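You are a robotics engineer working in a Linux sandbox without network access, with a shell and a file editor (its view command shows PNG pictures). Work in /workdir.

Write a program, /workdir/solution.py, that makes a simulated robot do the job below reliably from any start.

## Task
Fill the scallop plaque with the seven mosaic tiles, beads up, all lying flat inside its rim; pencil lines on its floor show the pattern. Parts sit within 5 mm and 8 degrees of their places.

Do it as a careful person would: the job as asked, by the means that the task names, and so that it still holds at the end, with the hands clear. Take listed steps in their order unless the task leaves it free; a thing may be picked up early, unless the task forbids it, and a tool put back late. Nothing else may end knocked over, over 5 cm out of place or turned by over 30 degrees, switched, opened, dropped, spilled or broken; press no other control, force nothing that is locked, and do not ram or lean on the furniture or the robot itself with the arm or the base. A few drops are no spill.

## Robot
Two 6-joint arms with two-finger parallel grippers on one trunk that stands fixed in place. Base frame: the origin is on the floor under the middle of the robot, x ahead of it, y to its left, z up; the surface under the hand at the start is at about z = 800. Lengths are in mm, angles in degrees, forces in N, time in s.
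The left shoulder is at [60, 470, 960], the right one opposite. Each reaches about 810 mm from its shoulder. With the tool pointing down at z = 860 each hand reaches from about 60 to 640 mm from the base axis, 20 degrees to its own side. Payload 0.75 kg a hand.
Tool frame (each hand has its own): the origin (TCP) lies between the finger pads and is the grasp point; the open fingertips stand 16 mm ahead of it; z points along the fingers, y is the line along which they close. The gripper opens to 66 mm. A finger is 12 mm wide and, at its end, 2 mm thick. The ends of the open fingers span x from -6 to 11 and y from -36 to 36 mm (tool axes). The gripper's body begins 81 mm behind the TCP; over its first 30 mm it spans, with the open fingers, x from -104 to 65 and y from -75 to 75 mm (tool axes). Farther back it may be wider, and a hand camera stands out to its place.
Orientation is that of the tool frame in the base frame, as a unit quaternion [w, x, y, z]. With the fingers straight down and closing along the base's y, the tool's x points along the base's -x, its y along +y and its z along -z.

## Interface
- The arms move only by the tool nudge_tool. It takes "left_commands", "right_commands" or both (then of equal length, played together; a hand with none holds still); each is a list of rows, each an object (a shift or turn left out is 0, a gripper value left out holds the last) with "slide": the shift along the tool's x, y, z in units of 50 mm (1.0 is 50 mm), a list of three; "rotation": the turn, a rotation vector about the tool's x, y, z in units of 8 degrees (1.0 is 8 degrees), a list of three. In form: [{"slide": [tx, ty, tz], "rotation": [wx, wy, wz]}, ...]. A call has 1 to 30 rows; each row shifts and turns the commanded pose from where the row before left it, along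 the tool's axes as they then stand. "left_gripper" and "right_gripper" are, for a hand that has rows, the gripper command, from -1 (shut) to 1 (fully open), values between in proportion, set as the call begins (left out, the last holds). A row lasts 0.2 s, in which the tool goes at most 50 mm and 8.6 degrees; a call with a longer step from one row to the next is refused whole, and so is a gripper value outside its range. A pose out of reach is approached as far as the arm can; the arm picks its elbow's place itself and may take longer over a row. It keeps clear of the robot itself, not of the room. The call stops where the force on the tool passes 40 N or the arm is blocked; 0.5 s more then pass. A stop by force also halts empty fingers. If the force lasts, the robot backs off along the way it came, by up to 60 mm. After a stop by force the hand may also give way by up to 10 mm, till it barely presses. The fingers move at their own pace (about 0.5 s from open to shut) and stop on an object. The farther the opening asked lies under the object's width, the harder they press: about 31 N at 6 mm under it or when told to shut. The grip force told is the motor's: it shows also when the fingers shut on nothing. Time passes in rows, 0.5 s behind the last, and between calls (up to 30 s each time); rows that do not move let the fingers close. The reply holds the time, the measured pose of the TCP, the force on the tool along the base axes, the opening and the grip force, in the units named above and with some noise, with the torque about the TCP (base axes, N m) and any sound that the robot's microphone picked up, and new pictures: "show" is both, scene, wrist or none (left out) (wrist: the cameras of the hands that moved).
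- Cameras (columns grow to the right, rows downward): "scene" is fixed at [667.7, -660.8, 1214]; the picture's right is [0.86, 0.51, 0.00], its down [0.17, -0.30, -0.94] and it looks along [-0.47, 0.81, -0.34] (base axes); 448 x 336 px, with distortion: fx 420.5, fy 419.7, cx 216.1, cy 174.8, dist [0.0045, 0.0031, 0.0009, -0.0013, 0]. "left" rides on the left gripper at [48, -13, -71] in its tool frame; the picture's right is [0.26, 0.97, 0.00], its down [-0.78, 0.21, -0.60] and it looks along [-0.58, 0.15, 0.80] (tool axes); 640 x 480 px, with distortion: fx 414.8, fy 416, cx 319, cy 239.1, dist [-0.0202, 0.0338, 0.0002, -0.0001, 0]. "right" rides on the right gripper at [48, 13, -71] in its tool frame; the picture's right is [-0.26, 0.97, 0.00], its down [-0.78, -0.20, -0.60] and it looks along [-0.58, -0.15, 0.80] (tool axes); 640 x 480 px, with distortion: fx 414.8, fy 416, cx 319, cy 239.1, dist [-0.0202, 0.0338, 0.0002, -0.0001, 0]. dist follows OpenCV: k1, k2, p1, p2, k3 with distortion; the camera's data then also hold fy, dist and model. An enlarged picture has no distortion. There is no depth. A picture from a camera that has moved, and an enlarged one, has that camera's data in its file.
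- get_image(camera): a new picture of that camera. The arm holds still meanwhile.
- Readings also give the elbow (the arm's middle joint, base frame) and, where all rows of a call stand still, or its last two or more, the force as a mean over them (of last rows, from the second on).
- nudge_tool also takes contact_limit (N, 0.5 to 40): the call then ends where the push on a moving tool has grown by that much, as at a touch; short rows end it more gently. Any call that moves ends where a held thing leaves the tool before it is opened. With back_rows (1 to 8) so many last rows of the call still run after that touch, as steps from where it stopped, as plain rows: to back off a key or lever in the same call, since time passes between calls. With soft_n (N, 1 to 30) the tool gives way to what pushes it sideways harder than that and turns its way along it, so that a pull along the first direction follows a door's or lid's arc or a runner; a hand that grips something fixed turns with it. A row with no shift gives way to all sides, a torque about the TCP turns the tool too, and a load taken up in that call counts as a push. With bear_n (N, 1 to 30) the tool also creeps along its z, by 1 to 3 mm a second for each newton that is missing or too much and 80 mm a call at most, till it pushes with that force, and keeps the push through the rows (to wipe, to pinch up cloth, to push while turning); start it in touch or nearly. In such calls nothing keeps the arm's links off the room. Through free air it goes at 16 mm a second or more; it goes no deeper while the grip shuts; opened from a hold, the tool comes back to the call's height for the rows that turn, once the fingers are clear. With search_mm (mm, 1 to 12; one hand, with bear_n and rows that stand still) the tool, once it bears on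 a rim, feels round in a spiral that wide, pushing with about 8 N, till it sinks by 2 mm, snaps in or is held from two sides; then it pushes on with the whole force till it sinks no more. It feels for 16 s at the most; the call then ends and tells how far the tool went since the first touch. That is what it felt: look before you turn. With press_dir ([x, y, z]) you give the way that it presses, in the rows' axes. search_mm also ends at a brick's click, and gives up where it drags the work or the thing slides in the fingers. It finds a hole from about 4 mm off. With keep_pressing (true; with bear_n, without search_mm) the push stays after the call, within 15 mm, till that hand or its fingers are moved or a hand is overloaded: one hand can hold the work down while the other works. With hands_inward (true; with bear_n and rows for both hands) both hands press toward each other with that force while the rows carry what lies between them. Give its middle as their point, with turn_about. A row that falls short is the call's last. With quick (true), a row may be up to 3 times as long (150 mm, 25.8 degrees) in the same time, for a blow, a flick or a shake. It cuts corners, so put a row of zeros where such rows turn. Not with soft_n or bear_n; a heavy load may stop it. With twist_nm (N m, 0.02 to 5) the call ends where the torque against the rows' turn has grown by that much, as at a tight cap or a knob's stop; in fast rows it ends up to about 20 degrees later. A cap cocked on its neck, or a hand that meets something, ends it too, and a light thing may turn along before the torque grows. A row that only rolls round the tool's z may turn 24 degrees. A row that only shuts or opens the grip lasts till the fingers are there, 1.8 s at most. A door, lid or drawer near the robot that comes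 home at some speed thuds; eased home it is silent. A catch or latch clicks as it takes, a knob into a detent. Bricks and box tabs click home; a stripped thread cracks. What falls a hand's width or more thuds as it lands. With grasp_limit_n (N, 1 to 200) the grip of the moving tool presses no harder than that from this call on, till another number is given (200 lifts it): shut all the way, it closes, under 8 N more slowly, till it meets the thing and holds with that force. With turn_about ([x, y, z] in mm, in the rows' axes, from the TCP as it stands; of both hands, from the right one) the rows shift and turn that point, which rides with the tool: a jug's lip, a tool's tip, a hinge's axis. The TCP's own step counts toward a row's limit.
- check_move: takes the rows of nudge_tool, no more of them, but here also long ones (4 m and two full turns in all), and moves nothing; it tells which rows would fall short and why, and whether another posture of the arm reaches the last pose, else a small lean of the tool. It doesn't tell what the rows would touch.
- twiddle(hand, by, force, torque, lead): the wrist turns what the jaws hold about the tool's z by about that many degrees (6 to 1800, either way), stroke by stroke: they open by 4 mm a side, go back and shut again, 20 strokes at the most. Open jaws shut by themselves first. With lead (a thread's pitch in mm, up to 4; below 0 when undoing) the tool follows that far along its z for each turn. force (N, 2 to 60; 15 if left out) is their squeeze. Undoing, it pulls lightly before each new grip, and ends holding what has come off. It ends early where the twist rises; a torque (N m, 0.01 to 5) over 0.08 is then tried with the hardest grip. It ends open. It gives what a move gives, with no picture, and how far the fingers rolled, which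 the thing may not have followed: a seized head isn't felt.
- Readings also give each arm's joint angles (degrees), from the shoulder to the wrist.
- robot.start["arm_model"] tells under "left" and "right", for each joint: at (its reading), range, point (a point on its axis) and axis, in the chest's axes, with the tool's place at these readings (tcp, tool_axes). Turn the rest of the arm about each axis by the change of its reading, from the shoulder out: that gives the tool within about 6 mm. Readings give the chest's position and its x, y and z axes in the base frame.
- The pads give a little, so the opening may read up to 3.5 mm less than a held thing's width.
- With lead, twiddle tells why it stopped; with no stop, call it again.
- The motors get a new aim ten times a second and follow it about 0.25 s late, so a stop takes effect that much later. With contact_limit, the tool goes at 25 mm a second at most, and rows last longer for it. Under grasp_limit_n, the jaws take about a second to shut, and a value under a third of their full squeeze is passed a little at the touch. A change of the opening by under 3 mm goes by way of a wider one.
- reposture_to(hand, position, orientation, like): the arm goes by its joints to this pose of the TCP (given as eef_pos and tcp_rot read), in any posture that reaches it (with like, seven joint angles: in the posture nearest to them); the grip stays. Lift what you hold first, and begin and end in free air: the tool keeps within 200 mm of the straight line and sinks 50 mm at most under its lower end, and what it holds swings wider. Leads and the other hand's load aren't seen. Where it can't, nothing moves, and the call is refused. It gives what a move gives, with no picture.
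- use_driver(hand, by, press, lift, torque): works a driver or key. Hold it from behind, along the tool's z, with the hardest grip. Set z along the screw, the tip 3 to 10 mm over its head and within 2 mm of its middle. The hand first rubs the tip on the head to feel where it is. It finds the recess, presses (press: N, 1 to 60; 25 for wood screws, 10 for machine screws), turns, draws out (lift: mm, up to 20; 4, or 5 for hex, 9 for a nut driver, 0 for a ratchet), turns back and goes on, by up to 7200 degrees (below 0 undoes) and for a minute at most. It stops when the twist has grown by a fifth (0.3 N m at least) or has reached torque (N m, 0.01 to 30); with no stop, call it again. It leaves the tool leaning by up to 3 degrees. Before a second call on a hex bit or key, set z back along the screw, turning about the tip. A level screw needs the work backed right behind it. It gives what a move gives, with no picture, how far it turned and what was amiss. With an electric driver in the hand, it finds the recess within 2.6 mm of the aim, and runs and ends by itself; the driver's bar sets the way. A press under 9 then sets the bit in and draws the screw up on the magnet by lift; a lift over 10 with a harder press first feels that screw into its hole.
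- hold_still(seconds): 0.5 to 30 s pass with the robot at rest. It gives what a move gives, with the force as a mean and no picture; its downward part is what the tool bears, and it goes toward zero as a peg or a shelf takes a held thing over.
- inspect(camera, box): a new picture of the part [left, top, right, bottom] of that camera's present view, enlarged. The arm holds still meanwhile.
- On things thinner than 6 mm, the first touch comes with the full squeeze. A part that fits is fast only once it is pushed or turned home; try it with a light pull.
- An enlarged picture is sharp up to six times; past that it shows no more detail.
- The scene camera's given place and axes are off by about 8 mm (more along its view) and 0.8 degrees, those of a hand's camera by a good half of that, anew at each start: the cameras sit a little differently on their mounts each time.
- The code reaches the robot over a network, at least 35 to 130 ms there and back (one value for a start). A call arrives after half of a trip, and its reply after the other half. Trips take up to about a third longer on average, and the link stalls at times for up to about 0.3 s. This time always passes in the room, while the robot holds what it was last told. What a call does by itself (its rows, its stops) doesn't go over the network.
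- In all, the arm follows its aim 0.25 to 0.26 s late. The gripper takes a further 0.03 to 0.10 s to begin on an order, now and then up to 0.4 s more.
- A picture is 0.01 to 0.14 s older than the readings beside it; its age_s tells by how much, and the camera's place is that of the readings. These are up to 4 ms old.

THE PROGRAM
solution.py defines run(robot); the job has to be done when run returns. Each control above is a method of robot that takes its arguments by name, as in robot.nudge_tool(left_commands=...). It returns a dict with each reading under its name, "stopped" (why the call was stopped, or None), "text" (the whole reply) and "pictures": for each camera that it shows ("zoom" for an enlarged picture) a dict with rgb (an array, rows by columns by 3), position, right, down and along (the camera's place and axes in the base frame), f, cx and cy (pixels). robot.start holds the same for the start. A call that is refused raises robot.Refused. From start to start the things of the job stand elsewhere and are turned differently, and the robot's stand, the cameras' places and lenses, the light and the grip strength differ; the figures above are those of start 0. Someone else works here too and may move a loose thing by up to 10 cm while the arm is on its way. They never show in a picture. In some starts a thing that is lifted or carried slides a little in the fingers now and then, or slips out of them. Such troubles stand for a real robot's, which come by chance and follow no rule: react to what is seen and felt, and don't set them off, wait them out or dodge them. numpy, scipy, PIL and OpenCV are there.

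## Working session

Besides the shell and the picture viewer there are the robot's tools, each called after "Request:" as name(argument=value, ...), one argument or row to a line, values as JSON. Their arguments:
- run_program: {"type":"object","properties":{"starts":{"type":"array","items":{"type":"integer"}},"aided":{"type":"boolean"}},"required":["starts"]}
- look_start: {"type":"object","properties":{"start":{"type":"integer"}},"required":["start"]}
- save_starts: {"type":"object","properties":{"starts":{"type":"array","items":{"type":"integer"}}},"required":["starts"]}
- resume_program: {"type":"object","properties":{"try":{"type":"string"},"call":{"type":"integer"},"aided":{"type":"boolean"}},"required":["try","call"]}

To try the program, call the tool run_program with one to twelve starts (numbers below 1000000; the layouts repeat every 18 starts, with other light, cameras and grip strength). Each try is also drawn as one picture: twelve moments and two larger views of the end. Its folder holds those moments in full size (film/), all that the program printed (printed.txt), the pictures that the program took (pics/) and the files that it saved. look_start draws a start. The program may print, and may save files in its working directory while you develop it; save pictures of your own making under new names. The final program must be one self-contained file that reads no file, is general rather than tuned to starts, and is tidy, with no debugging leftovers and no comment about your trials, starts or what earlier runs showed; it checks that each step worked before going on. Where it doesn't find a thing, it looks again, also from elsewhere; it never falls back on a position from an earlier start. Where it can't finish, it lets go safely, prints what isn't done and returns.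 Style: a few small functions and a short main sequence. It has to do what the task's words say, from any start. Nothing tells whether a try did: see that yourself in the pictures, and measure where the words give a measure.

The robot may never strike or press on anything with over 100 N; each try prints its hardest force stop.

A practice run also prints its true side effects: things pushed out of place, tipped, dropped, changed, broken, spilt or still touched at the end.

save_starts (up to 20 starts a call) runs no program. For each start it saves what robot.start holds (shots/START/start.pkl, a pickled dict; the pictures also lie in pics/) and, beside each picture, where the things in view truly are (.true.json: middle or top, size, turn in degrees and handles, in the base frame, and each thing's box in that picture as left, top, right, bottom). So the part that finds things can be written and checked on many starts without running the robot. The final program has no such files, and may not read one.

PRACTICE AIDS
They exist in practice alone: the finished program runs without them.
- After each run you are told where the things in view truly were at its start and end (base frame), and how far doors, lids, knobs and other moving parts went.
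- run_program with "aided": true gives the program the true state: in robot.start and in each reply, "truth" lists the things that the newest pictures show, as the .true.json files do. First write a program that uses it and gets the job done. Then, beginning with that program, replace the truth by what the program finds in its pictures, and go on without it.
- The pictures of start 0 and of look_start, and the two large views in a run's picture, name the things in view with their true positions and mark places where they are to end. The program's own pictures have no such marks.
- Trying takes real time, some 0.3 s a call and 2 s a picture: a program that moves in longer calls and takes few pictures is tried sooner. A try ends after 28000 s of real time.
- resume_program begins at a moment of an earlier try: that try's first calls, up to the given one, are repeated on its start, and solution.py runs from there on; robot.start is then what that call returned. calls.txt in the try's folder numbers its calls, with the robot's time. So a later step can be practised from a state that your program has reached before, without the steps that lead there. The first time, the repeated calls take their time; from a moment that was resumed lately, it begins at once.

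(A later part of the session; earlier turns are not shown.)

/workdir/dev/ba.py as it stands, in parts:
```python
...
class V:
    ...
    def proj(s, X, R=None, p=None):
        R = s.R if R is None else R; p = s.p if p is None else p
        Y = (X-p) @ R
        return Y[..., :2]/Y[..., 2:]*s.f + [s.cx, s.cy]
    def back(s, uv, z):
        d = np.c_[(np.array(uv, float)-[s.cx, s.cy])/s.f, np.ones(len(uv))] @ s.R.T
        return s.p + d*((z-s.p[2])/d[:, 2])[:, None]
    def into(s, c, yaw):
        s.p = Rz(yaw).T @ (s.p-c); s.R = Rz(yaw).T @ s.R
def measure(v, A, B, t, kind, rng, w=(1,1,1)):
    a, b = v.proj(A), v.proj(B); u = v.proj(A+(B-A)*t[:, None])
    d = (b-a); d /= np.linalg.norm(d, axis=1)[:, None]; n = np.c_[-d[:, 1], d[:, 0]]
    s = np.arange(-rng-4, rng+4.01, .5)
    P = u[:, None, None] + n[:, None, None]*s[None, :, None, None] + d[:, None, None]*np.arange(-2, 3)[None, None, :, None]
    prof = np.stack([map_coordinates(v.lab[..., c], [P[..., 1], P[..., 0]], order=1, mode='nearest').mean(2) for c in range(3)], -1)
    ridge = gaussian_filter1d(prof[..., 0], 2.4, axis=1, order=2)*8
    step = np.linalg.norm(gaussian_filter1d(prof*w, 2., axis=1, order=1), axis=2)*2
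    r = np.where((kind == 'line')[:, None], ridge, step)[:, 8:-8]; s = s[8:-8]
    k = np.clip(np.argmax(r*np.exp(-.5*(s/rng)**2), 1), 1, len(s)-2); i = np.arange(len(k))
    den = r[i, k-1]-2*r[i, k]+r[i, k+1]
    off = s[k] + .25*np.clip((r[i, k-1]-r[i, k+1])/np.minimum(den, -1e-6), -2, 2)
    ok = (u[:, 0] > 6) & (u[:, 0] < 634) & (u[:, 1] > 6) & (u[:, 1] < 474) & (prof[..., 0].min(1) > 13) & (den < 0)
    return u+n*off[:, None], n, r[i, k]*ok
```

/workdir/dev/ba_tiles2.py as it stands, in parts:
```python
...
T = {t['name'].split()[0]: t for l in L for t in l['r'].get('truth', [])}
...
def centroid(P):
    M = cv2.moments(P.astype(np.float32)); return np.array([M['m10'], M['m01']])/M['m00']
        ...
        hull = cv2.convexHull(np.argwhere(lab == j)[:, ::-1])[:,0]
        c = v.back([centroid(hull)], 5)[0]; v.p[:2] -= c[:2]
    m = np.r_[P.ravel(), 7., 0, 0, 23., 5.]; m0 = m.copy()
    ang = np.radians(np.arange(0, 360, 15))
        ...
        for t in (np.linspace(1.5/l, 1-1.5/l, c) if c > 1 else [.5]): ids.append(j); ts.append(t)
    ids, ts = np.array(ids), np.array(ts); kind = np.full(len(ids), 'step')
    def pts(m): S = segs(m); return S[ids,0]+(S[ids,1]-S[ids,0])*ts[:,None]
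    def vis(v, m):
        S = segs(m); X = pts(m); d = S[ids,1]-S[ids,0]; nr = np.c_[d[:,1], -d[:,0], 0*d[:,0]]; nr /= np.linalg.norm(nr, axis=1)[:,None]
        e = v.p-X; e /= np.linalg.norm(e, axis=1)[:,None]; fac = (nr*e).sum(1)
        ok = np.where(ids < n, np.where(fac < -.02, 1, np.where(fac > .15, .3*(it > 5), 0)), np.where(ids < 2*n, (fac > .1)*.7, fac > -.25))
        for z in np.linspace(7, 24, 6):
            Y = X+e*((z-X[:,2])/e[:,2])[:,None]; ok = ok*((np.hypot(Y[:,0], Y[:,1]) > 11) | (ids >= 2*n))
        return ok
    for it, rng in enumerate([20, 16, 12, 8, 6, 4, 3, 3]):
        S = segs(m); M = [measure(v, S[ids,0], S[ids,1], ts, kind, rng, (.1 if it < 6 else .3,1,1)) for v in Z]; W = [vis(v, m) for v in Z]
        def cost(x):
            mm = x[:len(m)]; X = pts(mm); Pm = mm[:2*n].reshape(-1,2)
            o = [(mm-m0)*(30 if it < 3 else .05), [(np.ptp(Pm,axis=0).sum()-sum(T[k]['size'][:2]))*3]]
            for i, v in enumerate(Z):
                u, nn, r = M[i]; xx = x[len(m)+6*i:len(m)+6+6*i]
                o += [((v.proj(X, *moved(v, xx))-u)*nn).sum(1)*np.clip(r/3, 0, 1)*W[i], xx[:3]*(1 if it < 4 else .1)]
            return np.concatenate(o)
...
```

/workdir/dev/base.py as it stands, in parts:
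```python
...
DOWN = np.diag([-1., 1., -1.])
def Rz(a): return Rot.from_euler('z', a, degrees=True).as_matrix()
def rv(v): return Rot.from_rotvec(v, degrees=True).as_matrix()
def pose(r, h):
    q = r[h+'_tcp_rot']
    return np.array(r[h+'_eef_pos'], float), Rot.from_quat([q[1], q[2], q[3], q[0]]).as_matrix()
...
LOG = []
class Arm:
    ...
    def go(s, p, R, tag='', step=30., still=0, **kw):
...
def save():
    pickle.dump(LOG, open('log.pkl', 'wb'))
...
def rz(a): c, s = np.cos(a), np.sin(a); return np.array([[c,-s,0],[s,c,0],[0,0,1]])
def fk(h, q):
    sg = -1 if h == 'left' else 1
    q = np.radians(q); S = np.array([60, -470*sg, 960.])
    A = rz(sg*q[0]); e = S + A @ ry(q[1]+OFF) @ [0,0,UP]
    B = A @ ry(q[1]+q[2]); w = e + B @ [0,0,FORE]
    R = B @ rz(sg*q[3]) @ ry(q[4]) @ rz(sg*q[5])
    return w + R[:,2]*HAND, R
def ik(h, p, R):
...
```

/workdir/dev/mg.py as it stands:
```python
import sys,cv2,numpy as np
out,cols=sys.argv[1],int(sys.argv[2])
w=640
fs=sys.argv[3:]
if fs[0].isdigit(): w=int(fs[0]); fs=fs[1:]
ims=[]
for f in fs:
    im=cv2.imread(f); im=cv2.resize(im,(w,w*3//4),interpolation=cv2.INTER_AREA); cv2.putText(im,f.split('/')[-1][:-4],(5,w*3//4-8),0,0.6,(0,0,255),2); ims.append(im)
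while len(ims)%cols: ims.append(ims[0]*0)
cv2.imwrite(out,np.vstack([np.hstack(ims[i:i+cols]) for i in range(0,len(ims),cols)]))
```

View /workdir/dev/v.png

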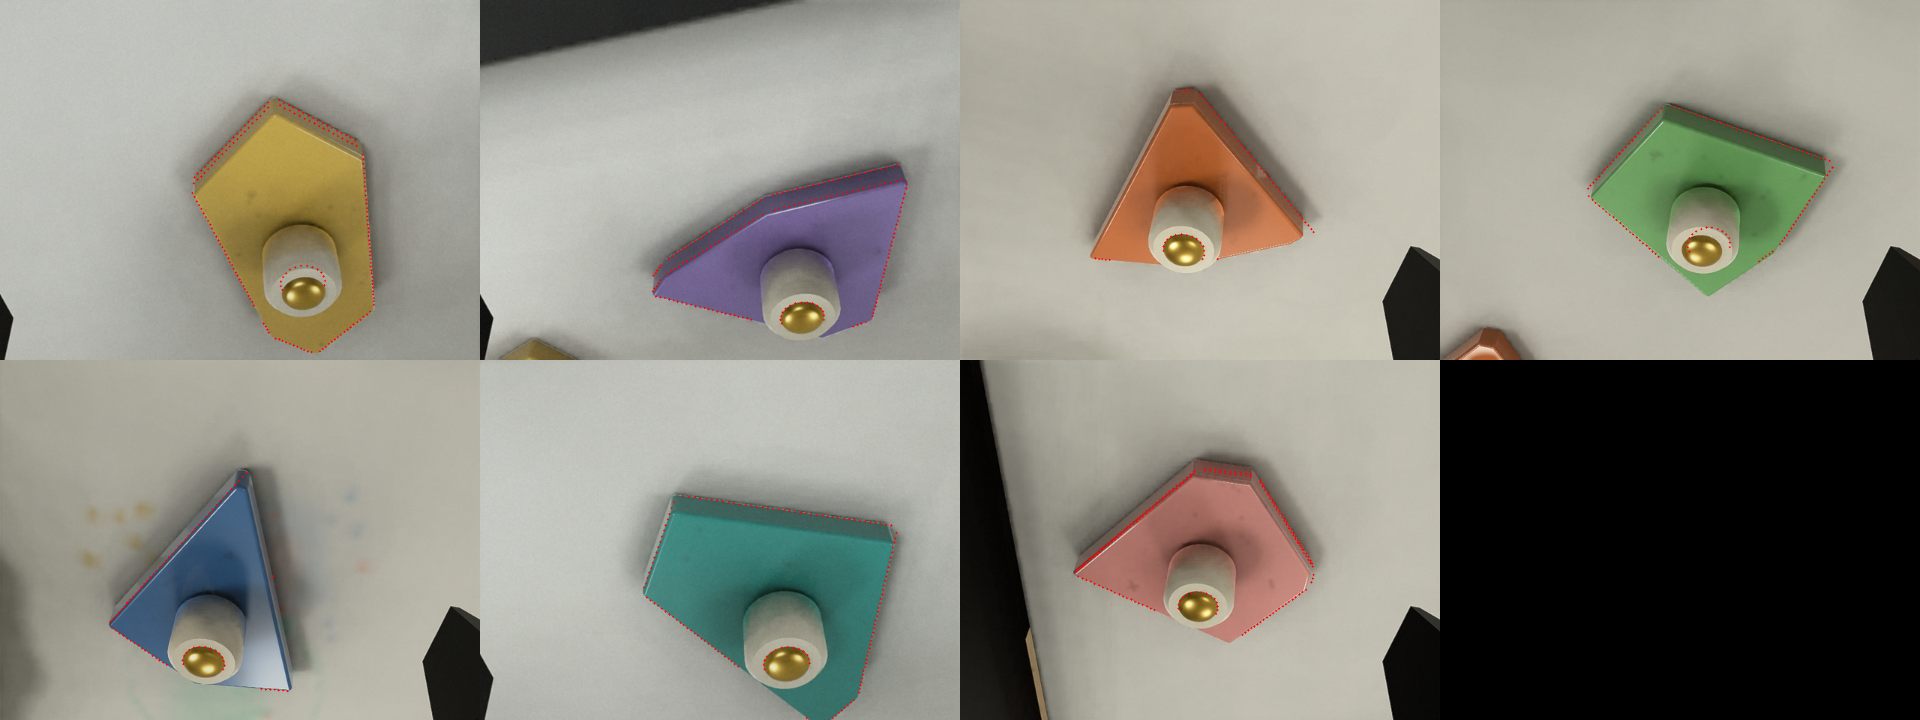

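```bash
cd /workdir/dev; python3 - <<'E'
import re
s=open('ba.py').read()
s=s.replace("""    r = np.where((kind == 'line')[:, None], ridge, step)[:, 8:-8]""","""    sat = step**2/(step**2+1.5**2)
    first = np.exp(-.35*np.cumsum(sat[:, ::-1] if False else sat, 1)); first = np.c_[np.ones((len(u), 5)), first[:, :-5]]
    step = np.where((kind == 'top')[:, None], step*first**2, step)
    r = np.where((kind == 'line')[:, None], ridge, step)[:, 8:-8]""")
s=s.replace("n = np.c_[-d[:, 1], d[:, 0]]\n","n = np.c_[-d[:, 1], d[:, 0]]\n")
open('ba.py','w').write(s)
s=open('ba_tiles2.py').read()
s=s.replace("kind = np.full(len(ids), 'step')","kind = np.where(ids < n, 'top', 'step')")
s=s.replace("np.where(fac < -.02, 1, np.where(fac > .15, .3*(it > 5), 0))","1").replace("(fac > .1)*.7","(fac > .25)*.3*(it > 6)").replace("(.1 if it < 6 else .3,1,1)","(.6,1,1)")
s=s.replace("7., 0, 0, 23., 5.]","6.3, 0, 0, 22.5, 5.]").replace("[20, 16, 12, 8, 6, 4, 3, 3]","[20, 16, 12, 8, 6, 4, 3, 3, 3]").replace("(30 if it < 3 else .05)","(30 if it < 4 else .05)")
s=s.replace("c = v.back([centroid(hull)], 5)[0]; v.p[:2] -= c[:2]","c = v.back([centroid(hull)], 5)[0]; v.p[:2] -= c[:2]; v.p *= 1.05")
s=s.replace("o = [(mm-m0)*","o = [[(mm[2*n]-6.3)*(it <= 6)*10], (mm-m0)*")
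open('ba_tiles2.py','w').write(s)
E
python3 ba_tiles2.py
python3 - <<'E'
from base import *
m,est,rep=pickle.load(open('plaque_ba.pkl','rb'))
I=m[24:44].reshape(-1,2); o=(I[0]+I[1])/2; d=I[5]+I[6]-2*o; Q=rz(np.arctan2(d[0],d[1]))
for (R,p),(R0,p0) in zip(est,rep):
    p=Q@(p-[*o,23])*1.05+[0,-68.6,23]; R=Q@R
    W=Rz(-91); print(W@(p-p0), W@Rot.from_matrix(R@R0.T).as_rotvec(degrees=True), 'cam frame', Rot.from_matrix(R0.T@R).as_rotvec(degrees=True))
E
```

```text
yellow res [0.16 0.88] size [76.39 40.61] [77.0, 40.0, 24.0] t,bx,by,h,rc [ 3.72  0.09  0.46 19.49  5.11] camz [192, 162, 169, 173, 141]
purple res [0.23 0.84] size [58.44 51.56] [59.0, 51.0, 24.0] t,bx,by,h,rc [ 7.42 -0.19  0.59 23.53  5.11] camz [195, 163, 175, 176, 136]
orange res [0.13 0.56] size [57.21 48.81] [58.0, 48.0, 24.0] t,bx,by,h,rc [ 8.59  0.29 -0.43 25.33  5.16] camz [195, 181, 184, 183, 164]
green res [0.14 0.59] size [52.02 52.98] [53.0, 52.0, 24.0] t,bx,by,h,rc [ 3.64 -0.1  -0.31 20.33  5.09] camz [198, 179, 183, 173, 156]
blue res [0.1  0.52] size [56.59 52.41] [58.0, 51.0, 24.0] t,bx,by,h,rc [ 8.25  0.51  0.32 25.33  5.18] camz [184, 186, 169, 152]
teal res [0.16 0.63] size [56.62 69.38] [56.0, 70.0, 24.0] t,bx,by,h,rc [ 6.82  0.12 -0.15 24.66  5.15] camz [181, 176, 181, 136]
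pink res [0.19 0.53] size [51.89 53.11] [51.0, 54.0, 24.0] t,bx,by,h,rc [ 8.64 -0.42 -0.57 24.66  5.08] camz [202, 181, 182, 185, 162]
[-5.22  6.37 13.69] [0.65 0.2  2.55] cam frame [ 0.56  1.82 -1.83]
[-5.83 -1.19 13.82] [0.46 0.55 2.59] cam frame [ 0.37  2.05 -1.69]
[-0.52 -6.25 13.26] [0.1  0.51 2.56] cam frame [-0.02  1.96 -1.73]
[ 1.63  0.15 14.06] [-0.23  1.49  2.2 ] cam frame [-0.08  1.98 -1.78]
[ 0.18 -1.17 15.88] [1.51 0.73 2.15] cam frame [ 0.35  2.1  -1.71]
[ 0.29  2.4  15.53] [ 0.02 -1.19  2.19] cam frame [ 0.35  1.54 -1.93]
[ 2.18  8.32 13.02] [ 0.4  -0.04  2.51] cam frame [ 0.33  1.44 -2.07]
[ 6.99  3.65 13.42] [ 0.02 -0.13  2.55] cam frame [ 0.08  1.56 -2.02]
[ 7.55 -1.46 13.2 ] [-0.15  0.12  2.53] cam frame [-0.1   1.68 -1.91]
[ 2.84  3.14 14.38] [-0.78 -0.3   2.36] cam frame [ 0.09  1.52 -1.99]
```

```bash
cd /workdir/dev; cat > cells.py <<'E'
from ba import *
from ba_tiles import N as N0, I as I0, O as O0
I0 = (I0 + I0[[1,0,9,8,7,6,5,4,3,2]]*[-1,1])/2
def clip(P, a, b, g):
    d = (b-a)/np.linalg.norm(b-a); n = np.array([-d[1], d[0]]); s = (P-a) @ n - g; out = []
    for i in range(len(P)):
        j = (i+1) % len(P)
        if s[i] >= 0: out.append(P[i])
        if s[i]*s[j] < 0: out.append(P[i]+(P[j]-P[i])*s[i]/(s[i]-s[j]))
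    return np.array(out)
order = ['yellow', 'blue', 'orange', 'green', 'purple', 'teal']
def cells(s=1, g=1, g2=2):
    N, I = N0*s, I0*s; out = {}
    box = np.array([[-200,-200],[200,-200],[200,200],[-200,200.]])
    for i in range(10): box = clip(box, I[i], I[(i+1)%10], g2)
    P = box
    for i, k in enumerate(order):
        j = (i+1) % 6
        out[k] = clip(clip(clip(box, N[j], N[i], g), N[i], N[i+6], g), N[j+6], N[j], g)
        P = clip(P, N[i], N[j], g)
    out['pink'] = P
    return out
SZ = dict(yellow=(77,40), teal=(56,70), pink=(51,54), blue=(58,51), purple=(59,51), green=(53,52), orange=(58,48))
if __name__ == '__main__':
    f = lambda x: np.concatenate([np.ptp(P, axis=0)-SZ[k] for k, P in cells(*x).items()])
    r = least_squares(f, [1, 1, 2]); print(r.x.round(4).tolist(), r.fun)
    for s in (.96, .98, 1, 1.02, 1.04):
        r = least_squares(lambda x: f([s, *x]), [1, 2]); print(s, r.x, np.abs(r.fun).max(), r.fun.std())
    for k, P in cells(1, 1.2, 2).items(): print(k, np.linalg.norm(P-np.roll(P,-1,0), axis=1))
E
python3 cells.py
```

```text
[0.9509, 0.4782, 0.6955] [-0.16 -0.3  -0.15  0.57 -0.21 -0.21 -0.46  0.57 -0.34  0.22  0.3   0.05 -0.05  0.19]
0.96 [0.69 0.96] 0.5692111810447358 0.3209315483642593
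0.98 [1.16 1.53] 0.6386566599173733 0.3706441828672535
1 [1.62 2.11] 0.8702701897932386 0.45578664935184293
1.02 [2.1  2.68] 1.0993828748668193 0.559427091697074
1.04 [2.56 3.24] 1.3149056039389535 0.6702784039297245
yellow [48.92 23.15 27.73 52.84 14.81 22.79]
blue [65.36  1.83 56.14 30.3  27.5 ]
orange [27.34 31.93  3.63 48.37  5.   55.51]
green [26.15 29.01 43.83 31.99 47.86]
purple [ 0.87 32.18 31.93  6.64 48.88 14.32 44.11]
teal [22.73 65.74 14.43 48.62 48.82]
pink [51.41 30.56  5.49 32.88 14.42 47.8 ]
```

```bash
cd /workdir/dev; cat > scale.py <<'E'
from cells import *
m,est,rep=pickle.load(open('plaque_ba.pkl','rb'))
I=m[24:44].reshape(-1,2); o=(I[0]+I[1])/2; d=I[5]+I[6]-2*o; Q=rz(np.arctan2(d[0],d[1]))
L = pickle.load(open('../runs/004_start14/log.pkl', 'rb'))
T = {t['name'].split()[0]: t for l in L for t in l['r'].get('truth', [])}
C = cells(.96,.7,1)
def centroid(P):
    M = cv2.moments(P.astype(np.float32)); return np.array([M['m10'], M['m01']])/M['m00']
W = {k: np.array(T[k]['centre'][:2]) + Rz(T[k]['yaw'])[:2,:2] @ (centroid(P)-(P.max(0)+P.min(0))/2) for k, P in C.items()}
rays = {k: [] for k in C}
for l, (R, p) in zip([l for l in L if l['tag']=='plaque'], est):
    pic = dict(l['r']['pictures']['left']); K = np.array([[pic['f'],0,pic['cx']],[0,pic['fy'],pic['cy']],[0,0,1]]); K2=K.copy(); K2[1,1]=K[0,0]
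    pic['rgb'] = cv2.undistort(pic['rgb'], K, pic['dist'], None, K2); v = V(pic)
    v.p = Q@(p-[*o,23])+[0,-65.3,23]; v.R = Q@R
    for k in C:
        X = np.r_[Rz(91)[:2,:2] @ (W[k]-[346,118]), 23]
        if ((X-v.p)@v.R)[2] < 50: continue
        u = v.proj(X)
        if not (15<u[0]<625 and 15<u[1]<465): continue
        lab = v.lab; gold = ((lab[...,2] > 22) & (np.abs(lab[...,1]) < 14)).astype(np.uint8)
        n, lb, st, ce = cv2.connectedComponentsWithStats(gold); best = None
        for j in range(1, n):
            if 40 < st[j,4] < 400 and np.linalg.norm(ce[j]-u) < 22 and max(st[j,2:4]) < 24:
                best = centroid(cv2.convexHull(np.argwhere(lb==j)[:,::-1])[:,0])
        if best is not None: rays[k].append((v.p, v.back([best], 23)[0]))
A=[];B=[]
for k, r in rays.items():
    if len(r)<2: continue
    M=np.zeros((3,3)); b=np.zeros(3)
    for p,x in r:
        d=(x-p)/np.linalg.norm(x-p); P=np.eye(3)-np.outer(d,d); M+=P; b+=P@p
    X=np.array([x for p,x in r]); print(k,len(r),np.linalg.solve(M,b),np.median(X,0),X.std(0)); A.append(np.median(X,0)[:2]); B.append(W[k])
A=np.array(A)@[1,1j]; B=np.array(B)@[1,1j]; c=np.linalg.lstsq(np.c_[A,np.ones(len(A))],B,rcond=None)[0]; print(abs(c[0]),np.degrees(np.angle(c[0])),c[1],np.abs(A*c[0]+c[1]-B))
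E
python3 scale.py
```

```text
blue 5 [-51.91 138.87  24.06] [-52.35 139.52  23.  ] [0.38 0.22 0.  ]
orange 3 [-184.19   22.54   24.35] [-185.17   22.94   23.  ] [0.6  0.29 0.  ]
purple 4 [148.63 -91.45  24.6 ] [149.79 -92.41  23.  ] [0.37 0.49 0.  ]
teal 3 [199.69  88.73  24.24] [201.09  89.81  23.  ] [0.15 1.21 0.  ]
pink 5 [-166.51 -104.79   24.32] [-167.53 -105.53   23.  ] [0.38 0.37 0.  ]
0.9948044449762765 -90.81412116386319 (347.1603121103565+118.542249331709j) [0.99 0.84 0.38 0.18 0.51]
```

```bash
cd /workdir; cat dev/base.py > solution.py; cat >> solution.py <<'E'
def run(robot):
    L, R_ = Arm(robot, 'left'), Arm(robot, 'right')
    T = {t['name'].split()[0]: t for t in robot.start['truth']}
    R_.go([250, -300, 1020], DOWN, 'away')
    c = np.array(T['scallop']['centre'])
    p = c + [0, 0, 60]; R = Rz(-20) @ DOWN
    L.go(p+[0,0,60], R, 'above', grip=-0.4)
    L.go(p, R, 'above')
    q0 = ik('left', p, R)
    amp = np.array([1, -2.6, -1.6, 1.4, 1.4, 1.4])
    seq = np.r_[np.linspace(0, 1, 17), np.linspace(1, -.6, 27)[1:], np.linspace(-.6, .6, 21)[1:]]
    for i, s in enumerate(seq):
        L.go(*fk('left', q0+amp*s), 'tri', **({'show': 'wrist'} if i % 2 == 0 else {}))
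    for i in range(5):
        r = robot.hold_still(seconds=2); LOG.append(dict(tag='hold', h='left', cmd=(L.p, L.R), r=r))
    for s in [-.5, .3, -.5, .3, -.5, .3]:
        L.go(*fk('left', q0+amp*s), 'jump', show='wrist')
        L.go(L.p, L.R, 'wait')
    save()
E
```

```text
(no output)
```

Request:
run_program(
  starts=[0],
  aided=true,
)

```text
start 0: the program ran to its end; ended at 83 s after 83 calls; force stops 0; side effects: none; picture: runs/005_start0/film.png
truly, at the start (base frame, mm): scallop plaque middle [423.0, 157.0, 811.0], turned 7.0 degrees; yellow mosaic tile middle [404.0, 8.0, 812.0], turned 39.0 degrees; teal mosaic tile middle [312.0, -146.0, 812.0], turned -21.0 degrees; pink mosaic tile middle [536.0, 437.0, 812.0], turned 65.0 degrees; blue mosaic tile middle [412.0, 355.0, 812.0], turned -22.0 degrees; purple mosaic tile middle [444.0, -137.0, 812.0], turned -1.0 degrees; green mosaic tile middle [313.0, 304.0, 812.0], turned 2.0 degrees; orange mosaic tile middle [389.0, 439.0, 812.0], turned 1.0 degrees; cream chipboard tag middle [655.0, 300.0, 801.0], turned -94.0 degrees; dark tag with a powdered star middle [655.0, 395.0, 801.0], turned -81.0 degrees
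truly, at the end (base frame, mm): scallop plaque middle [423.0, 157.0, 811.0], turned 7.0 degrees; yellow mosaic tile middle [404.0, 8.0, 812.0], turned 39.0 degrees; teal mosaic tile middle [312.0, -146.0, 812.0], turned -21.0 degrees; pink mosaic tile middle [536.0, 437.0, 812.0], turned 65.0 degrees; blue mosaic tile middle [412.0, 355.0, 812.0], turned -22.0 degrees; purple mosaic tile middle [444.0, -137.0, 812.0], turned -1.0 degrees; green mosaic tile middle [313.0, 304.0, 812.0], turned 2.0 degrees; orange mosaic tile middle [389.0, 439.0, 812.0], turned 1.0 degrees; cream chipboard tag middle [655.0, 300.0, 801.0], turned -94.0 degrees; printed sheet of ice creams middle [712.0, 17.0, 801.0], its own corners [[663.0, 59.0, 800.0], [661.0, -21.0, 800.0], [761.0, -24.0, 800.0], [763.0, 56.0, 800.0]], 100% lying open; dark tag with a powdered star middle [655.0, 395.0, 801.0], turned -81.0 degrees; glue cap middle [560.0, -450.0, 813.0], turned -90.0 degrees
876.31] err [ -2.15   3.78 -14.91] rot [1.53 1.45 0.02] F [3.4, -1.8, -1.9] gap 19.9 None
tri left t 54.5 cmd [422.39 153.44 878.09] err [ -1.99   4.46 -16.39] rot [ 1.7   1.52 -0.04] F [-0.2, 0.2, -4.9] gap 19.9 None
tri left t 55.3 cmd [422.22 152.56 879.87] err [ -2.42   3.54 -17.37] rot [ 1.74  1.5  -0.21] F [0.2, 1.0, -4.6] gap 19.9 None
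tri left t 56.2 cmd [422.04 151.68 881.65] err [ -2.74   4.32 -17.65] rot [ 1.91  1.58 -0.26] F [-0.5, 0.6, -5.1] gap 19.9 None
tri left t 57.0 cmd [421.86 150.81 883.44] err [ -1.76   3.29 -15.94] rot [1.77 1.24 0.02] F [5.7, -4.8, -2.5] gap 19.9 None
tri left t 57.9 cmd [421.67 149.94 885.22] err [ -1.97   3.36 -17.12] rot [1.83 1.33 0.1 ] F [-0.1, 0.6, -4.9] gap 19.9 None
tri left t 58.7 cmd [421.47 149.08 887.01] err [ -2.37   2.92 -17.71] rot [1.81 1.67 0.04] F [-0.9, 0.3, -5.4] gap 19.9 None
tri left t 59.5 cmd [421.27 148.22 888.8 ] err [ -1.97   3.48 -18.  ] rot [ 1.98  1.75 -0.01] F [-0.4, 0.3, -5.4] gap 19.9 None
jump left t 73.7 cmd [423.93 164.63 856.37] err [ 2.17 -2.93  6.03] rot [-0.23 -0.05  0.32] F [2.1, -1.7, 3.7] gap 19.9 None
wait left t 74.6 cmd [423.93 164.63 856.37] err [ 2.07 -2.93  5.23] rot [-0.23 -0.05  0.21] F [1.2, -1.4, 4.0] gap 19.9 None
jump left t 75.4 cmd [422.22 152.56 879.87] err [ -0.62   4.14 -16.27] rot [ 1.66  1.05 -0.2 ] F [3.2, -2.4, -3.4] gap 19.9 None
wait left t 76.3 cmd [422.22 152.56 879.87] err [ -0.62   4.04 -15.57] rot [ 1.66  1.05 -0.2 ] F [3.7, -3.1, -3.5] gap 19.9 None
jump left t 77.2 cmd [423.93 164.63 856.37] err [ 2.17 -2.73  4.93] rot [-0.07 -0.43  0.32] F [1.9, -2.3, 3.4] gap 19.9 None
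wait left t 78.0 cmd [423.93 164.63 856.37] err [ 1.17 -2.13  3.43] rot [ 0.06 -0.34  0.32] F [-1.3, 1.4, 2.5] gap 19.9 None
jump left t 78.9 cmd [422.22 152.56 879.87] err [ -1.42   4.54 -17.77] rot [ 1.83  1.37 -0.09] F [-0.6, 1.9, -5.2] gap 19.9 None
wait left t 79.7 cmd [422.22 152.56 879.87] err [ -1.32   4.14 -17.37] rot [ 1.74  1.5  -0.09] F [-0.9, 0.4, -5.6] gap 19.9 None
jump left t 80.6 cmd [423.93 164.63 856.37] err [ 0.77 -3.13  3.63] rot [-0.16 -0.3   0.32] F [2.4, -2.1, 2.6] gap 19.9 None
wait left t 81.4 cmd [423.93 164.63 856.37] err [ 0.87 -2.73  3.13] rot [-0.05 -0.32  0.32] F [1.6, -1.3, 3.0] gap 19.9 None
jump left t 82.2 cmd [422.22 152.56 879.87] err [ -1.32   3.24 -17.17] rot [ 1.61  1.41 -0.09] F [-0.6, 1.4, -5.2] gap 19.9 None
wait left t 83.1 cmd [422.22 152.56 879.87] err [ -1.12   2.84 -16.27] rot [ 1.49  1.43 -0.09] F [-0.8, 1.3, -5.0] gap 19.9 None
```

```bash
cd /workdir/dev; python3 -c "import matplotlib; print(matplotlib.__version__)"; python3 - <<'E'
from base import *
L=pickle.load(open('../runs/005_start0/log.pkl','rb'))
A=[]
for l in L[2:]:
    qc=ik('left',*l['cmd']); q=ik('left',*pose(l['r'],'left')); A.append(np.r_[qc,q,np.delete(l['r']['left_joint angles'],2)])
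A=np.array(A); q0=A[0,:6]
im=np.full((900,1500,3),255,np.uint8)
for j in range(6):
    ox,oy=(j%3)*500,(j//3)*450; sc=[150,60,100,110,110,110][j]
    for col,c in ((j,(255,0,0)),(6+j,(0,0,255))):
        P=np.c_[ox+10+np.arange(len(A))*5.8, oy+225-(A[:,col]-q0[j])*sc].astype(np.int32)
        cv2.polylines(im,[P],False,c)
        for p in P: cv2.circle(im,tuple(p),2,c,-1)
    cv2.putText(im,'q%d  bar=0.5deg'%(j+1),(ox+20,oy+20),0,.6,(0,0,0)); cv2.line(im,(ox+5,oy+30),(ox+5,oy+30+sc//2),(0,0,0),2)
cv2.imwrite('v.png',im)
E
cd ..; python3 dev/mg.py dev/v2.png 2 $(ls runs/005_start0/pics/*left.png | sed -n '2p;18p')
```

```text
Traceback (most recent call last):
  File "<string>", line 1, in <module>
    import matplotlib; print(matplotlib.__version__)
    ^^^^^^^^^^^^^^^^^
ModuleNotFoundError: No module named 'matplotlib'
```

View /workdir/dev/v.png

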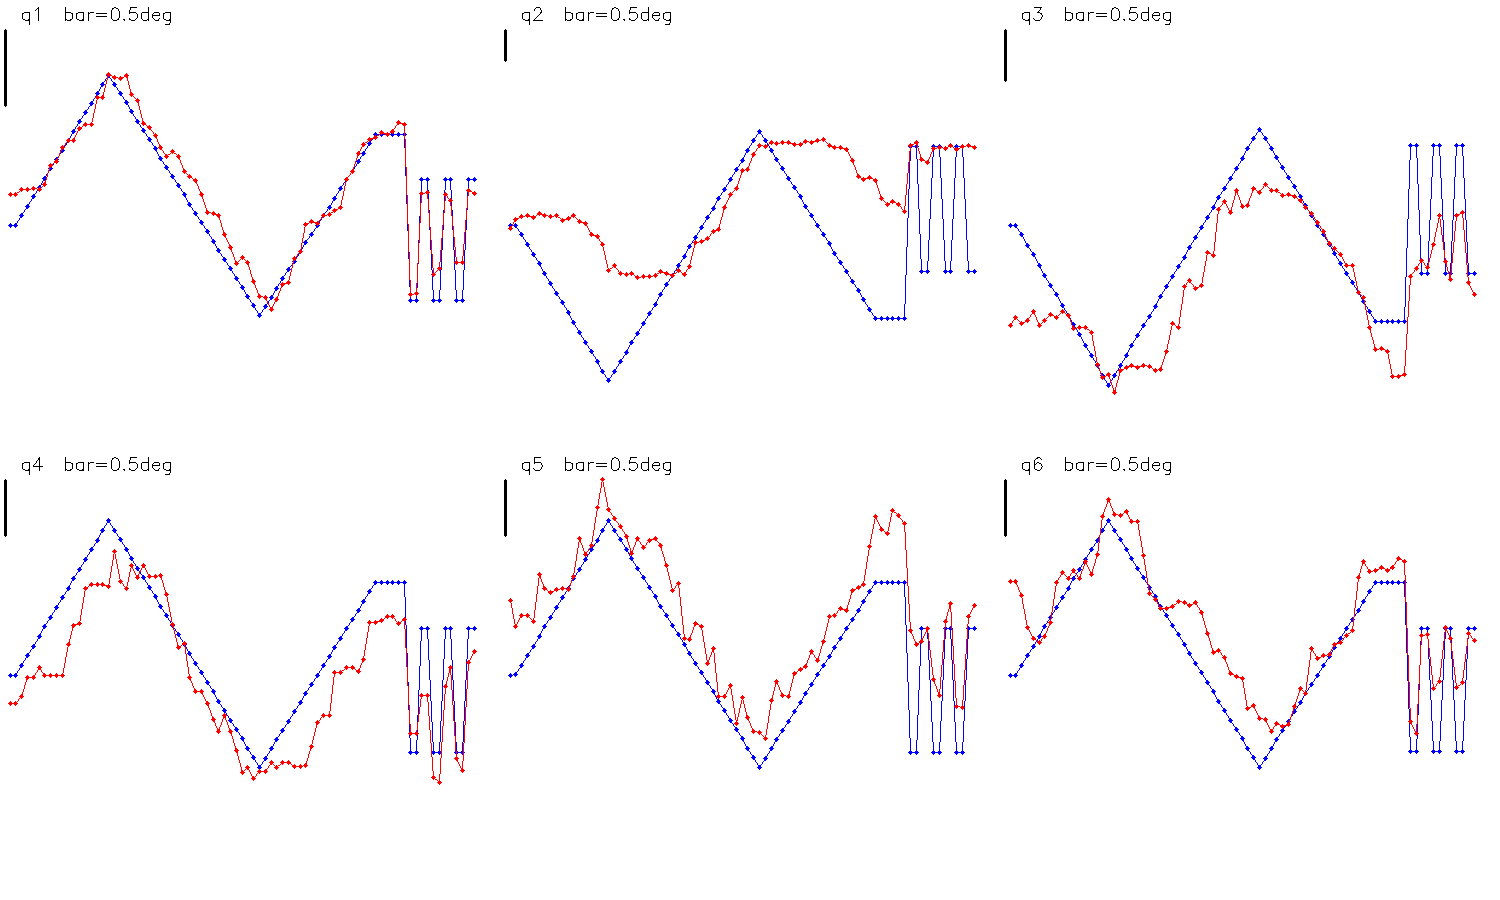

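View /workdir/dev/v2.png

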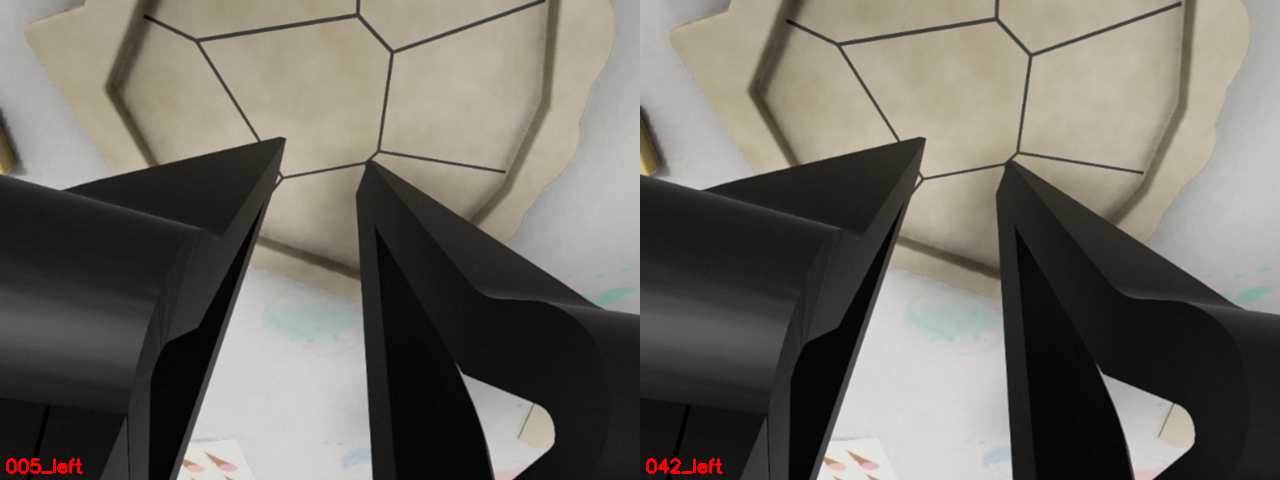

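```bash
cd /workdir/dev; cat > track0.py <<'E'
from cells import *
S_ = 1.002/1.05
N, I, O = N0*S_, I0*S_, O0*S_
LINES = [(i,(i+1)%6) for i in range(6)] + [(i,i+6) for i in range(6)]
S = np.array([(np.r_[N[a], 16.3], np.r_[N[b], 16.3]) for a, b in LINES] + [(np.r_[I[i], 22.5], np.r_[I[(i+1)%10], 22.5]) for i in range(10)])
ids = []; ts = []
for k, (a, b) in enumerate(S):
    l = np.linalg.norm(b-a); n = max(1, int(l/1.5)-1)
    for t in (np.linspace(2/l, 1-(2 if not 6<=k<12 else 5)/l, n) if n>1 else [.5]): ids.append(k); ts.append(t)
ids, ts = np.array(ids), np.array(ts); kind = np.where(ids < 12, 'line', 'step'); X = S[ids,0]+(S[ids,1]-S[ids,0])*ts[:,None]
def moved(v, x): D = rv(x[:3]); return D @ v.R, D @ v.p + x[3:]
def und(pic):
    pic = dict(pic); K = np.array([[pic['f'],0,pic['cx']],[0,pic['fy'],pic['cy']],[0,0,1]]); K2=K.copy(); K2[1,1]=K[0,0]
    pic['rgb'] = cv2.undistort(pic['rgb'], K, pic['dist'], None, K2); return V(pic)
def coarse(v):
    Lm = v.lab[...,0]; bh = cv2.morphologyEx(Lm, cv2.MORPH_BLACKHAT, np.ones((7,7)))
    dt = cv2.distanceTransform((bh < 22).astype(np.uint8), cv2.DIST_L2, 5)
    def cost(x):
        u = v.proj(X[ids<12][::2], *moved(v, x)); return np.r_[map_coordinates(dt, [u[:,1], u[:,0]], order=1, mode='nearest'), x[:3]*2, x[3:]*.2]
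    best = min((least_squares(cost, np.array([0,0,0,dx,dy,dz]), loss='cauchy', f_scale=4) for dx in (-14,-7,0,7,14) for dy in (-14,-7,0,7,14) for dz in (0,10.)), key=lambda r: r.cost)
    v.R, v.p = moved(v, best.x)
def fine(v):
    for rng in [14, 10, 6, 4, 3]:
        u, n, r = measure(v, S[ids,0], S[ids,1], ts, kind, rng)
        w = np.clip(r/np.where(ids<12,6,4), 0, 1)*np.where(ids<12,1,.3*(rng<8))
        res = least_squares(lambda x: ((v.proj(X, *moved(v, x))-u)*n).sum(1)*w, np.zeros(6), loss='cauchy', f_scale=max(.6, rng/5))
        v.R, v.p = moved(v, res.x)
    return np.median(np.abs(res.fun[w>.9]))
if __name__ == '__main__':
    L=pickle.load(open('../runs/005_start0/log.pkl','rb')); E=None
    for l in L[3:]:
        r=l['r']; p,R=pose(r,'left')
        if not r['pictures']:
            if l['tag']!='tri': print(l['tag'], r['t'], p)
            continue
        v=und(r['pictures']['left']); v.into(np.array([423,157,800.]),7); R0,p0=v.R.copy(),v.p.copy()
        tip=R0.T@(Rz(-7)@(p+R[:,2]*20-[423,157,800])-p0)
        if E is None: coarse(v)
        else: v.R=R0@E[0]; v.p=p0+R0@E[1]
        e=fine(v); E=(R0.T@v.R,R0.T@(v.p-p0))
        print(l['tag'], r['t'], p, '%.2f'%e, 'tip err', Rz(7)@(v.p+v.R@tip-p0-R0@tip), 'rot', Rz(7)@Rot.from_matrix(v.R@R0.T).as_rotvec(degrees=True))
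E
python3 track0.py
```

```text
tri 6.9 [425.  154.1 874.7] 0.03 tip err [ 1.09 -2.8   3.63] rot [ 0.29 -1.08 -2.98]
tri 8.6 [424.1 153.5 874.3] 0.03 tip err [ 1.25 -2.71  3.63] rot [ 0.27 -1.15 -2.97]
tri 10.3 [423.1 154.  874.3] 0.03 tip err [ 0.9  -2.63  3.63] rot [ 0.27 -1.1  -2.96]
tri 11.9 [422.4 153.1 874.1] 0.04 tip err [ 1.11 -2.61  3.45] rot [ 0.24 -1.11 -2.97]
tri 13.6 [421.6 152.5 874.5] 0.03 tip err [ 0.99 -2.65  3.52] rot [ 0.27 -1.1  -2.98]
tri 15.3 [420.7 150.8 874.7] 0.03 tip err [ 0.99 -2.71  3.56] rot [ 0.24 -1.14 -2.95]
tri 16.9 [419.  149.7 875.8] 0.03 tip err [ 0.94 -2.6   3.7 ] rot [ 0.24 -1.16 -2.96]
tri 18.6 [418.5 147.9 879.4] 0.03 tip err [ 1.19 -2.7   3.42] rot [ 0.25 -1.17 -2.93]
tri 20.4 [418.7 146.1 884.6] 0.03 tip err [ 1.38 -2.37  3.51] rot [ 0.3  -1.23 -2.97]
tri 22.1 [419.  145.9 884.8] 0.03 tip err [ 1.07 -2.65  3.52] rot [ 0.24 -1.21 -2.92]
tri 23.9 [419.8 145.8 884.7] 0.02 tip err [ 1.1  -2.88  3.66] rot [ 0.2  -1.27 -2.97]
tri 25.6 [420.8 147.1 885.1] 0.02 tip err [ 0.84 -2.78  3.55] rot [ 0.31 -1.18 -2.93]
tri 27.3 [421.4 147.9 885.1] 0.03 tip err [ 0.91 -2.78  3.57] rot [ 0.26 -1.18 -2.94]
tri 29.1 [422.4 149.3 884. ] 0.03 tip err [ 0.91 -2.68  3.46] rot [ 0.27 -1.2  -2.94]
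tri 30.8 [422.8 151.  882.3] 0.03 tip err [ 0.84 -2.84  3.82] rot [ 0.24 -1.16 -2.93]
tri 32.4 [423.5 153.1 879.5] 0.03 tip err [ 0.83 -2.93  3.66] rot [ 0.28 -1.12 -2.96]
tri 34.1 [423.9 154.6 876.3] 0.03 tip err [ 1.12 -2.69  3.55] rot [ 0.28 -1.09 -2.98]
tri 35.9 [424.2 156.8 873.4] 0.04 tip err [ 1.02 -3.12  3.91] rot [ 0.29 -1.1  -2.99]
tri 37.6 [423.3 159.  867.4] 0.04 tip err [ 0.98 -2.91  3.55] rot [ 0.28 -1.08 -2.99]
tri 39.3 [424.8 161.2 864.3] 0.05 tip err [ 0.92 -3.82  5.22] rot [ 0.   -1.09 -2.88]
tri 41.0 [425.2 161.4 862.4] 0.05 tip err [ 1.15 -2.97  3.56] rot [ 0.3  -1.03 -3.01]
tri 42.6 [425.7 163.6 858.4] 0.06 tip err [ 0.99 -2.76  3.72] rot [ 0.3  -1.03 -3.03]
tri 44.3 [425.1 164.7 857.9] 0.05 tip err [ 1.23 -2.94  3.57] rot [ 0.23 -1.06 -3.04]
tri 46.0 [424.3 163.6 858.1] 0.05 tip err [ 1.07 -3.13  3.54] rot [ 0.27 -1.01 -3.01]
tri 47.7 [423.  163.  858.5] 0.04 tip err [ 1.45 -3.11  3.46] rot [ 0.2  -1.07 -3.01]
tri 49.3 [422.  161.3 858.6] 0.06 tip err [ 1.37 -2.6   3.56] rot [ 0.25 -1.01 -2.99]
tri 51.1 [421.6 159.9 859.1] 0.06 tip err [ 1.16 -2.68  3.56] rot [ 0.26 -1.03 -2.95]
tri 52.8 [421.1 159.4 860.9] 0.05 tip err [ 1.23 -2.92  3.59] rot [ 0.27 -1.05 -2.98]
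tri 54.5 [420.4 157.9 861.7] 0.04 tip err [ 1.16 -2.8   3.66] rot [ 0.22 -1.06 -2.99]
tri 56.2 [419.3 156.  864. ] 0.04 tip err [ 1.29 -2.64  3.49] rot [ 0.22 -1.06 -3.  ]
tri 57.9 [419.7 153.3 868.1] 0.03 tip err [ 1.38 -2.89  3.6 ] rot [ 0.2  -1.07 -2.98]
tri 59.5 [419.3 151.7 870.8] 0.03 tip err [ 1.   -2.68  3.01] rot [ 0.21 -1.11 -2.97]
hold 62.2 [419.7 150.9 873.3]
hold 64.8 [420.  150.6 874.2]
hold 67.5 [420.3 150.1 875.1]
hold 70.1 [420.3 149.7 875.5]
hold 72.7 [420.5 149.5 876.3]
jump 73.7 [426.1 161.7 862.4] 0.04 tip err [ 0.91 -3.5   4.91] rot [ 0.22 -1.11 -2.94]
wait 74.6 [426.  161.7 861.6]
jump 75.4 [421.6 156.7 863.6] 0.05 tip err [ 1.89 -1.61  2.19] rot [ 0.41 -1.01 -2.93]
wait 76.3 [421.6 156.6 864.3]
jump 77.2 [426.1 161.9 861.3] 0.05 tip err [ 1.02 -3.37  4.15] rot [ 0.25 -1.02 -2.97]
wait 78.0 [425.1 162.5 859.8]
jump 78.9 [420.8 157.1 862.1] 0.05 tip err [ 1.88 -1.88  3.43] rot [ 0.28 -1.12 -2.98]
wait 79.7 [420.9 156.7 862.5]
jump 80.6 [424.7 161.5 860. ] 0.05 tip err [ 0.47 -3.78  4.31] rot [ 0.27 -0.98 -3.03]
wait 81.4 [424.8 161.9 859.5]
jump 82.2 [420.9 155.8 862.7] 0.04 tip err [ 1.46 -1.17  2.34] rot [ 0.38 -1.1  -3.07]
wait 83.1 [421.1 155.4 863.6]
```

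```bash
cd /workdir; cat dev/base.py > solution.py; cat >> solution.py <<'E'
def run(robot):
    L, R_ = Arm(robot, 'left'), Arm(robot, 'right')
    T = {t['name'].split()[0]: t for t in robot.start['truth']}
    R_.go([250, -300, 1020], DOWN, 'away')
    c = np.array(T['scallop']['centre'])
    p = c + [0, 0, 60]; R = Rz(-20) @ DOWN
    L.go(p+[0,0,60], R, 'above', grip=-0.4)
    L.go(p, R, 'above')
    mid = np.array([0, 1.15, .4, 0, 0, 0])
    def hold(n, s=.5):
        for i in range(n):
            r = robot.hold_still(seconds=s); LOG.append(dict(tag='hold', h='left', cmd=(L.p, L.R), r=r))
    hold(8)
    q = ik('left', *pose(LOG[-1]['r'], 'left'))
    L.go(*fk('left', q-mid), 'centre')
    hold(10)
    for i in range(10): L.go(L.p, L.R, 'zero')
    hold(8, 4)
    for i in range(4): L.go(L.p, L.R, 'zero10', still=10)
    for i in range(4): L.go(L.p, L.R, 'zerolim', still=3, contact_limit=10)
    p0, R0 = L.p, L.R
    for d in ([1,0,0],[0,1,0],[0,0,1],[-1,0,0],[0,-1,0],[0,0,-1]):
        L.go(L.p+np.array(d)*2, R0, 'step'); hold(3, 1.5)
    save()
E
```

```text
(no output)
```

Request:
run_program(
  starts=[0],
  aided=true,
)

```text
start 0: the program ran to its end; ended at 133 s after 72 calls; force stops 0; side effects: none; picture: runs/006_start0/film.png
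truly, at the start (base frame, mm): scallop plaque middle [423.0, 157.0, 811.0], turned 7.0 degrees; yellow mosaic tile middle [404.0, 8.0, 812.0], turned 39.0 degrees; teal mosaic tile middle [312.0, -146.0, 812.0], turned -21.0 degrees; pink mosaic tile middle [536.0, 437.0, 812.0], turned 65.0 degrees; blue mosaic tile middle [412.0, 355.0, 812.0], turned -22.0 degrees; purple mosaic tile middle [444.0, -137.0, 812.0], turned -1.0 degrees; green mosaic tile middle [313.0, 304.0, 812.0], turned 2.0 degrees; orange mosaic tile middle [389.0, 439.0, 812.0], turned 1.0 degrees; cream chipboard tag middle [655.0, 300.0, 801.0], turned -94.0 degrees; dark tag with a powdered star middle [655.0, 395.0, 801.0], turned -81.0 degrees
truly, at the end (base frame, mm): scallop plaque middle [423.0, 157.0, 811.0], turned 7.0 degrees; yellow mosaic tile middle [404.0, 8.0, 812.0], turned 39.0 degrees; teal mosaic tile middle [312.0, -146.0, 812.0], turned -21.0 degrees; pink mosaic tile middle [536.0, 437.0, 812.0], turned 65.0 degrees; blue mosaic tile middle [412.0, 355.0, 812.0], turned -22.0 degrees; purple mosaic tile middle [444.0, -137.0, 812.0], turned -1.0 degrees; green mosaic tile middle [313.0, 304.0, 812.0], turned 2.0 degrees; orange mosaic tile middle [389.0, 439.0, 812.0], turned 1.0 degrees; cream chipboard tag middle [655.0, 300.0, 801.0], turned -94.0 degrees; printed sheet of ice creams middle [712.0, 17.0, 801.0], its own corners [[663.0, 59.0, 800.0], [661.0, -21.0, 800.0], [761.0, -24.0, 800.0], [763.0, 56.0, 800.0]], 100% lying open; dark tag with a powdered star middle [655.0, 395.0, 801.0], turned -81.0 degrees; glue cap middle [560.0, -450.0, 813.0], turned -90.0 degrees
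6 152.31 884.96] err [-0.86  0.29 -6.86] rot [ 0.94  0.72 -0.11] F [1.0, 0.0, -1.2] gap 19.9 None
zero left t 32.2 cmd [426.36 152.31 884.96] err [-0.76  0.29 -6.36] rot [ 0.94  0.72 -0.11] F [0.5, -0.1, -1.4] gap 19.9 None
zero left t 33.0 cmd [426.36 152.31 884.96] err [-0.76  0.29 -6.26] rot [ 0.94  0.72 -0.11] F [0.4, 0.3, -0.6] gap 19.9 None
zero left t 33.9 cmd [426.36 152.31 884.96] err [-0.76  0.29 -6.26] rot [ 0.94  0.72 -0.11] F [0.9, 0.0, -0.9] gap 19.9 None
zero left t 34.7 cmd [426.36 152.31 884.96] err [-0.76  0.19 -6.16] rot [ 0.94  0.72 -0.11] F [-0.2, 1.4, -1.1] gap 19.9 None
zero left t 35.5 cmd [426.36 152.31 884.96] err [-0.76  0.19 -6.06] rot [ 0.94  0.72 -0.11] F [0.4, 0.6, -0.8] gap 19.9 None
zero10 left t 75.4 cmd [426.36 152.31 884.96] err [-0.56 -0.21 -4.56] rot [ 0.79  0.51 -0.11] F [0.0, -0.2, 0.3] gap 19.9 None
zero10 left t 78.2 cmd [426.36 152.31 884.96] err [-0.56 -0.21 -4.46] rot [ 0.68  0.53 -0.11] F [0.3, -0.9, -1.6] gap 19.9 None
zero10 left t 81.1 cmd [426.36 152.31 884.96] err [-0.46 -0.21 -4.36] rot [ 0.68  0.53 -0.11] F [0.8, -0.2, -0.6] gap 19.9 None
zero10 left t 83.9 cmd [426.36 152.31 884.96] err [-0.46 -0.21 -4.36] rot [ 0.68  0.53 -0.11] F [0.9, -1.1, -0.2] gap 19.9 None
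zerolim left t 85.3 cmd [426.36 152.31 884.96] err [-0.46 -0.21 -4.26] rot [ 0.68  0.53 -0.11] F [0.4, -0.7, 0.1] gap 19.9 None
zerolim left t 86.8 cmd [426.36 152.31 884.96] err [-0.46 -0.21 -4.26] rot [ 0.68  0.53 -0.11] F [0.1, -1.0, -0.2] gap 19.9 None
zerolim left t 88.2 cmd [426.36 152.31 884.96] err [-0.46 -0.21 -4.26] rot [ 0.68  0.53 -0.11] F [0.0, -0.1, -1.2] gap 19.9 None
zerolim left t 89.6 cmd [426.36 152.31 884.96] err [-0.46 -0.21 -4.26] rot [ 0.68  0.53 -0.11] F [0.2, -0.3, -0.1] gap 19.9 None
step left t 90.5 cmd [428.36 152.31 884.96] err [-2.06 -0.11 -3.96] rot [ 0.66  0.42 -0.11] F [-6.7, 4.1, -1.3] gap 19.9 None
step left t 97.7 cmd [428.36 154.31 884.96] err [ 0.04 -1.11 -3.26] rot [0.63 0.31 0.11] F [0.6, -1.0, 0.3] gap 19.9 None
step left t 104.9 cmd [428.36 154.31 886.96] err [-0.46 -0.21 -5.56] rot [0.79 0.51 0.11] F [-2.8, 2.4, -0.7] gap 19.9 None
step left t 112.1 cmd [426.36 154.31 886.96] err [ 1.84 -0.21 -4.96] rot [0.67 0.53 0.11] F [6.1, -5.4, -0.5] gap 19.9 None
step left t 119.4 cmd [426.36 152.31 886.96] err [ 0.24  1.59 -5.26] rot [ 0.81  0.62 -0.11] F [-1.6, 2.8, -1.8] gap 19.9 None
step left t 126.6 cmd [426.36 152.31 884.96] err [ 0.74  0.29 -2.66] rot [ 0.66  0.42 -0.11] F [3.8, -3.3, 1.0] gap 19.9 None
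```

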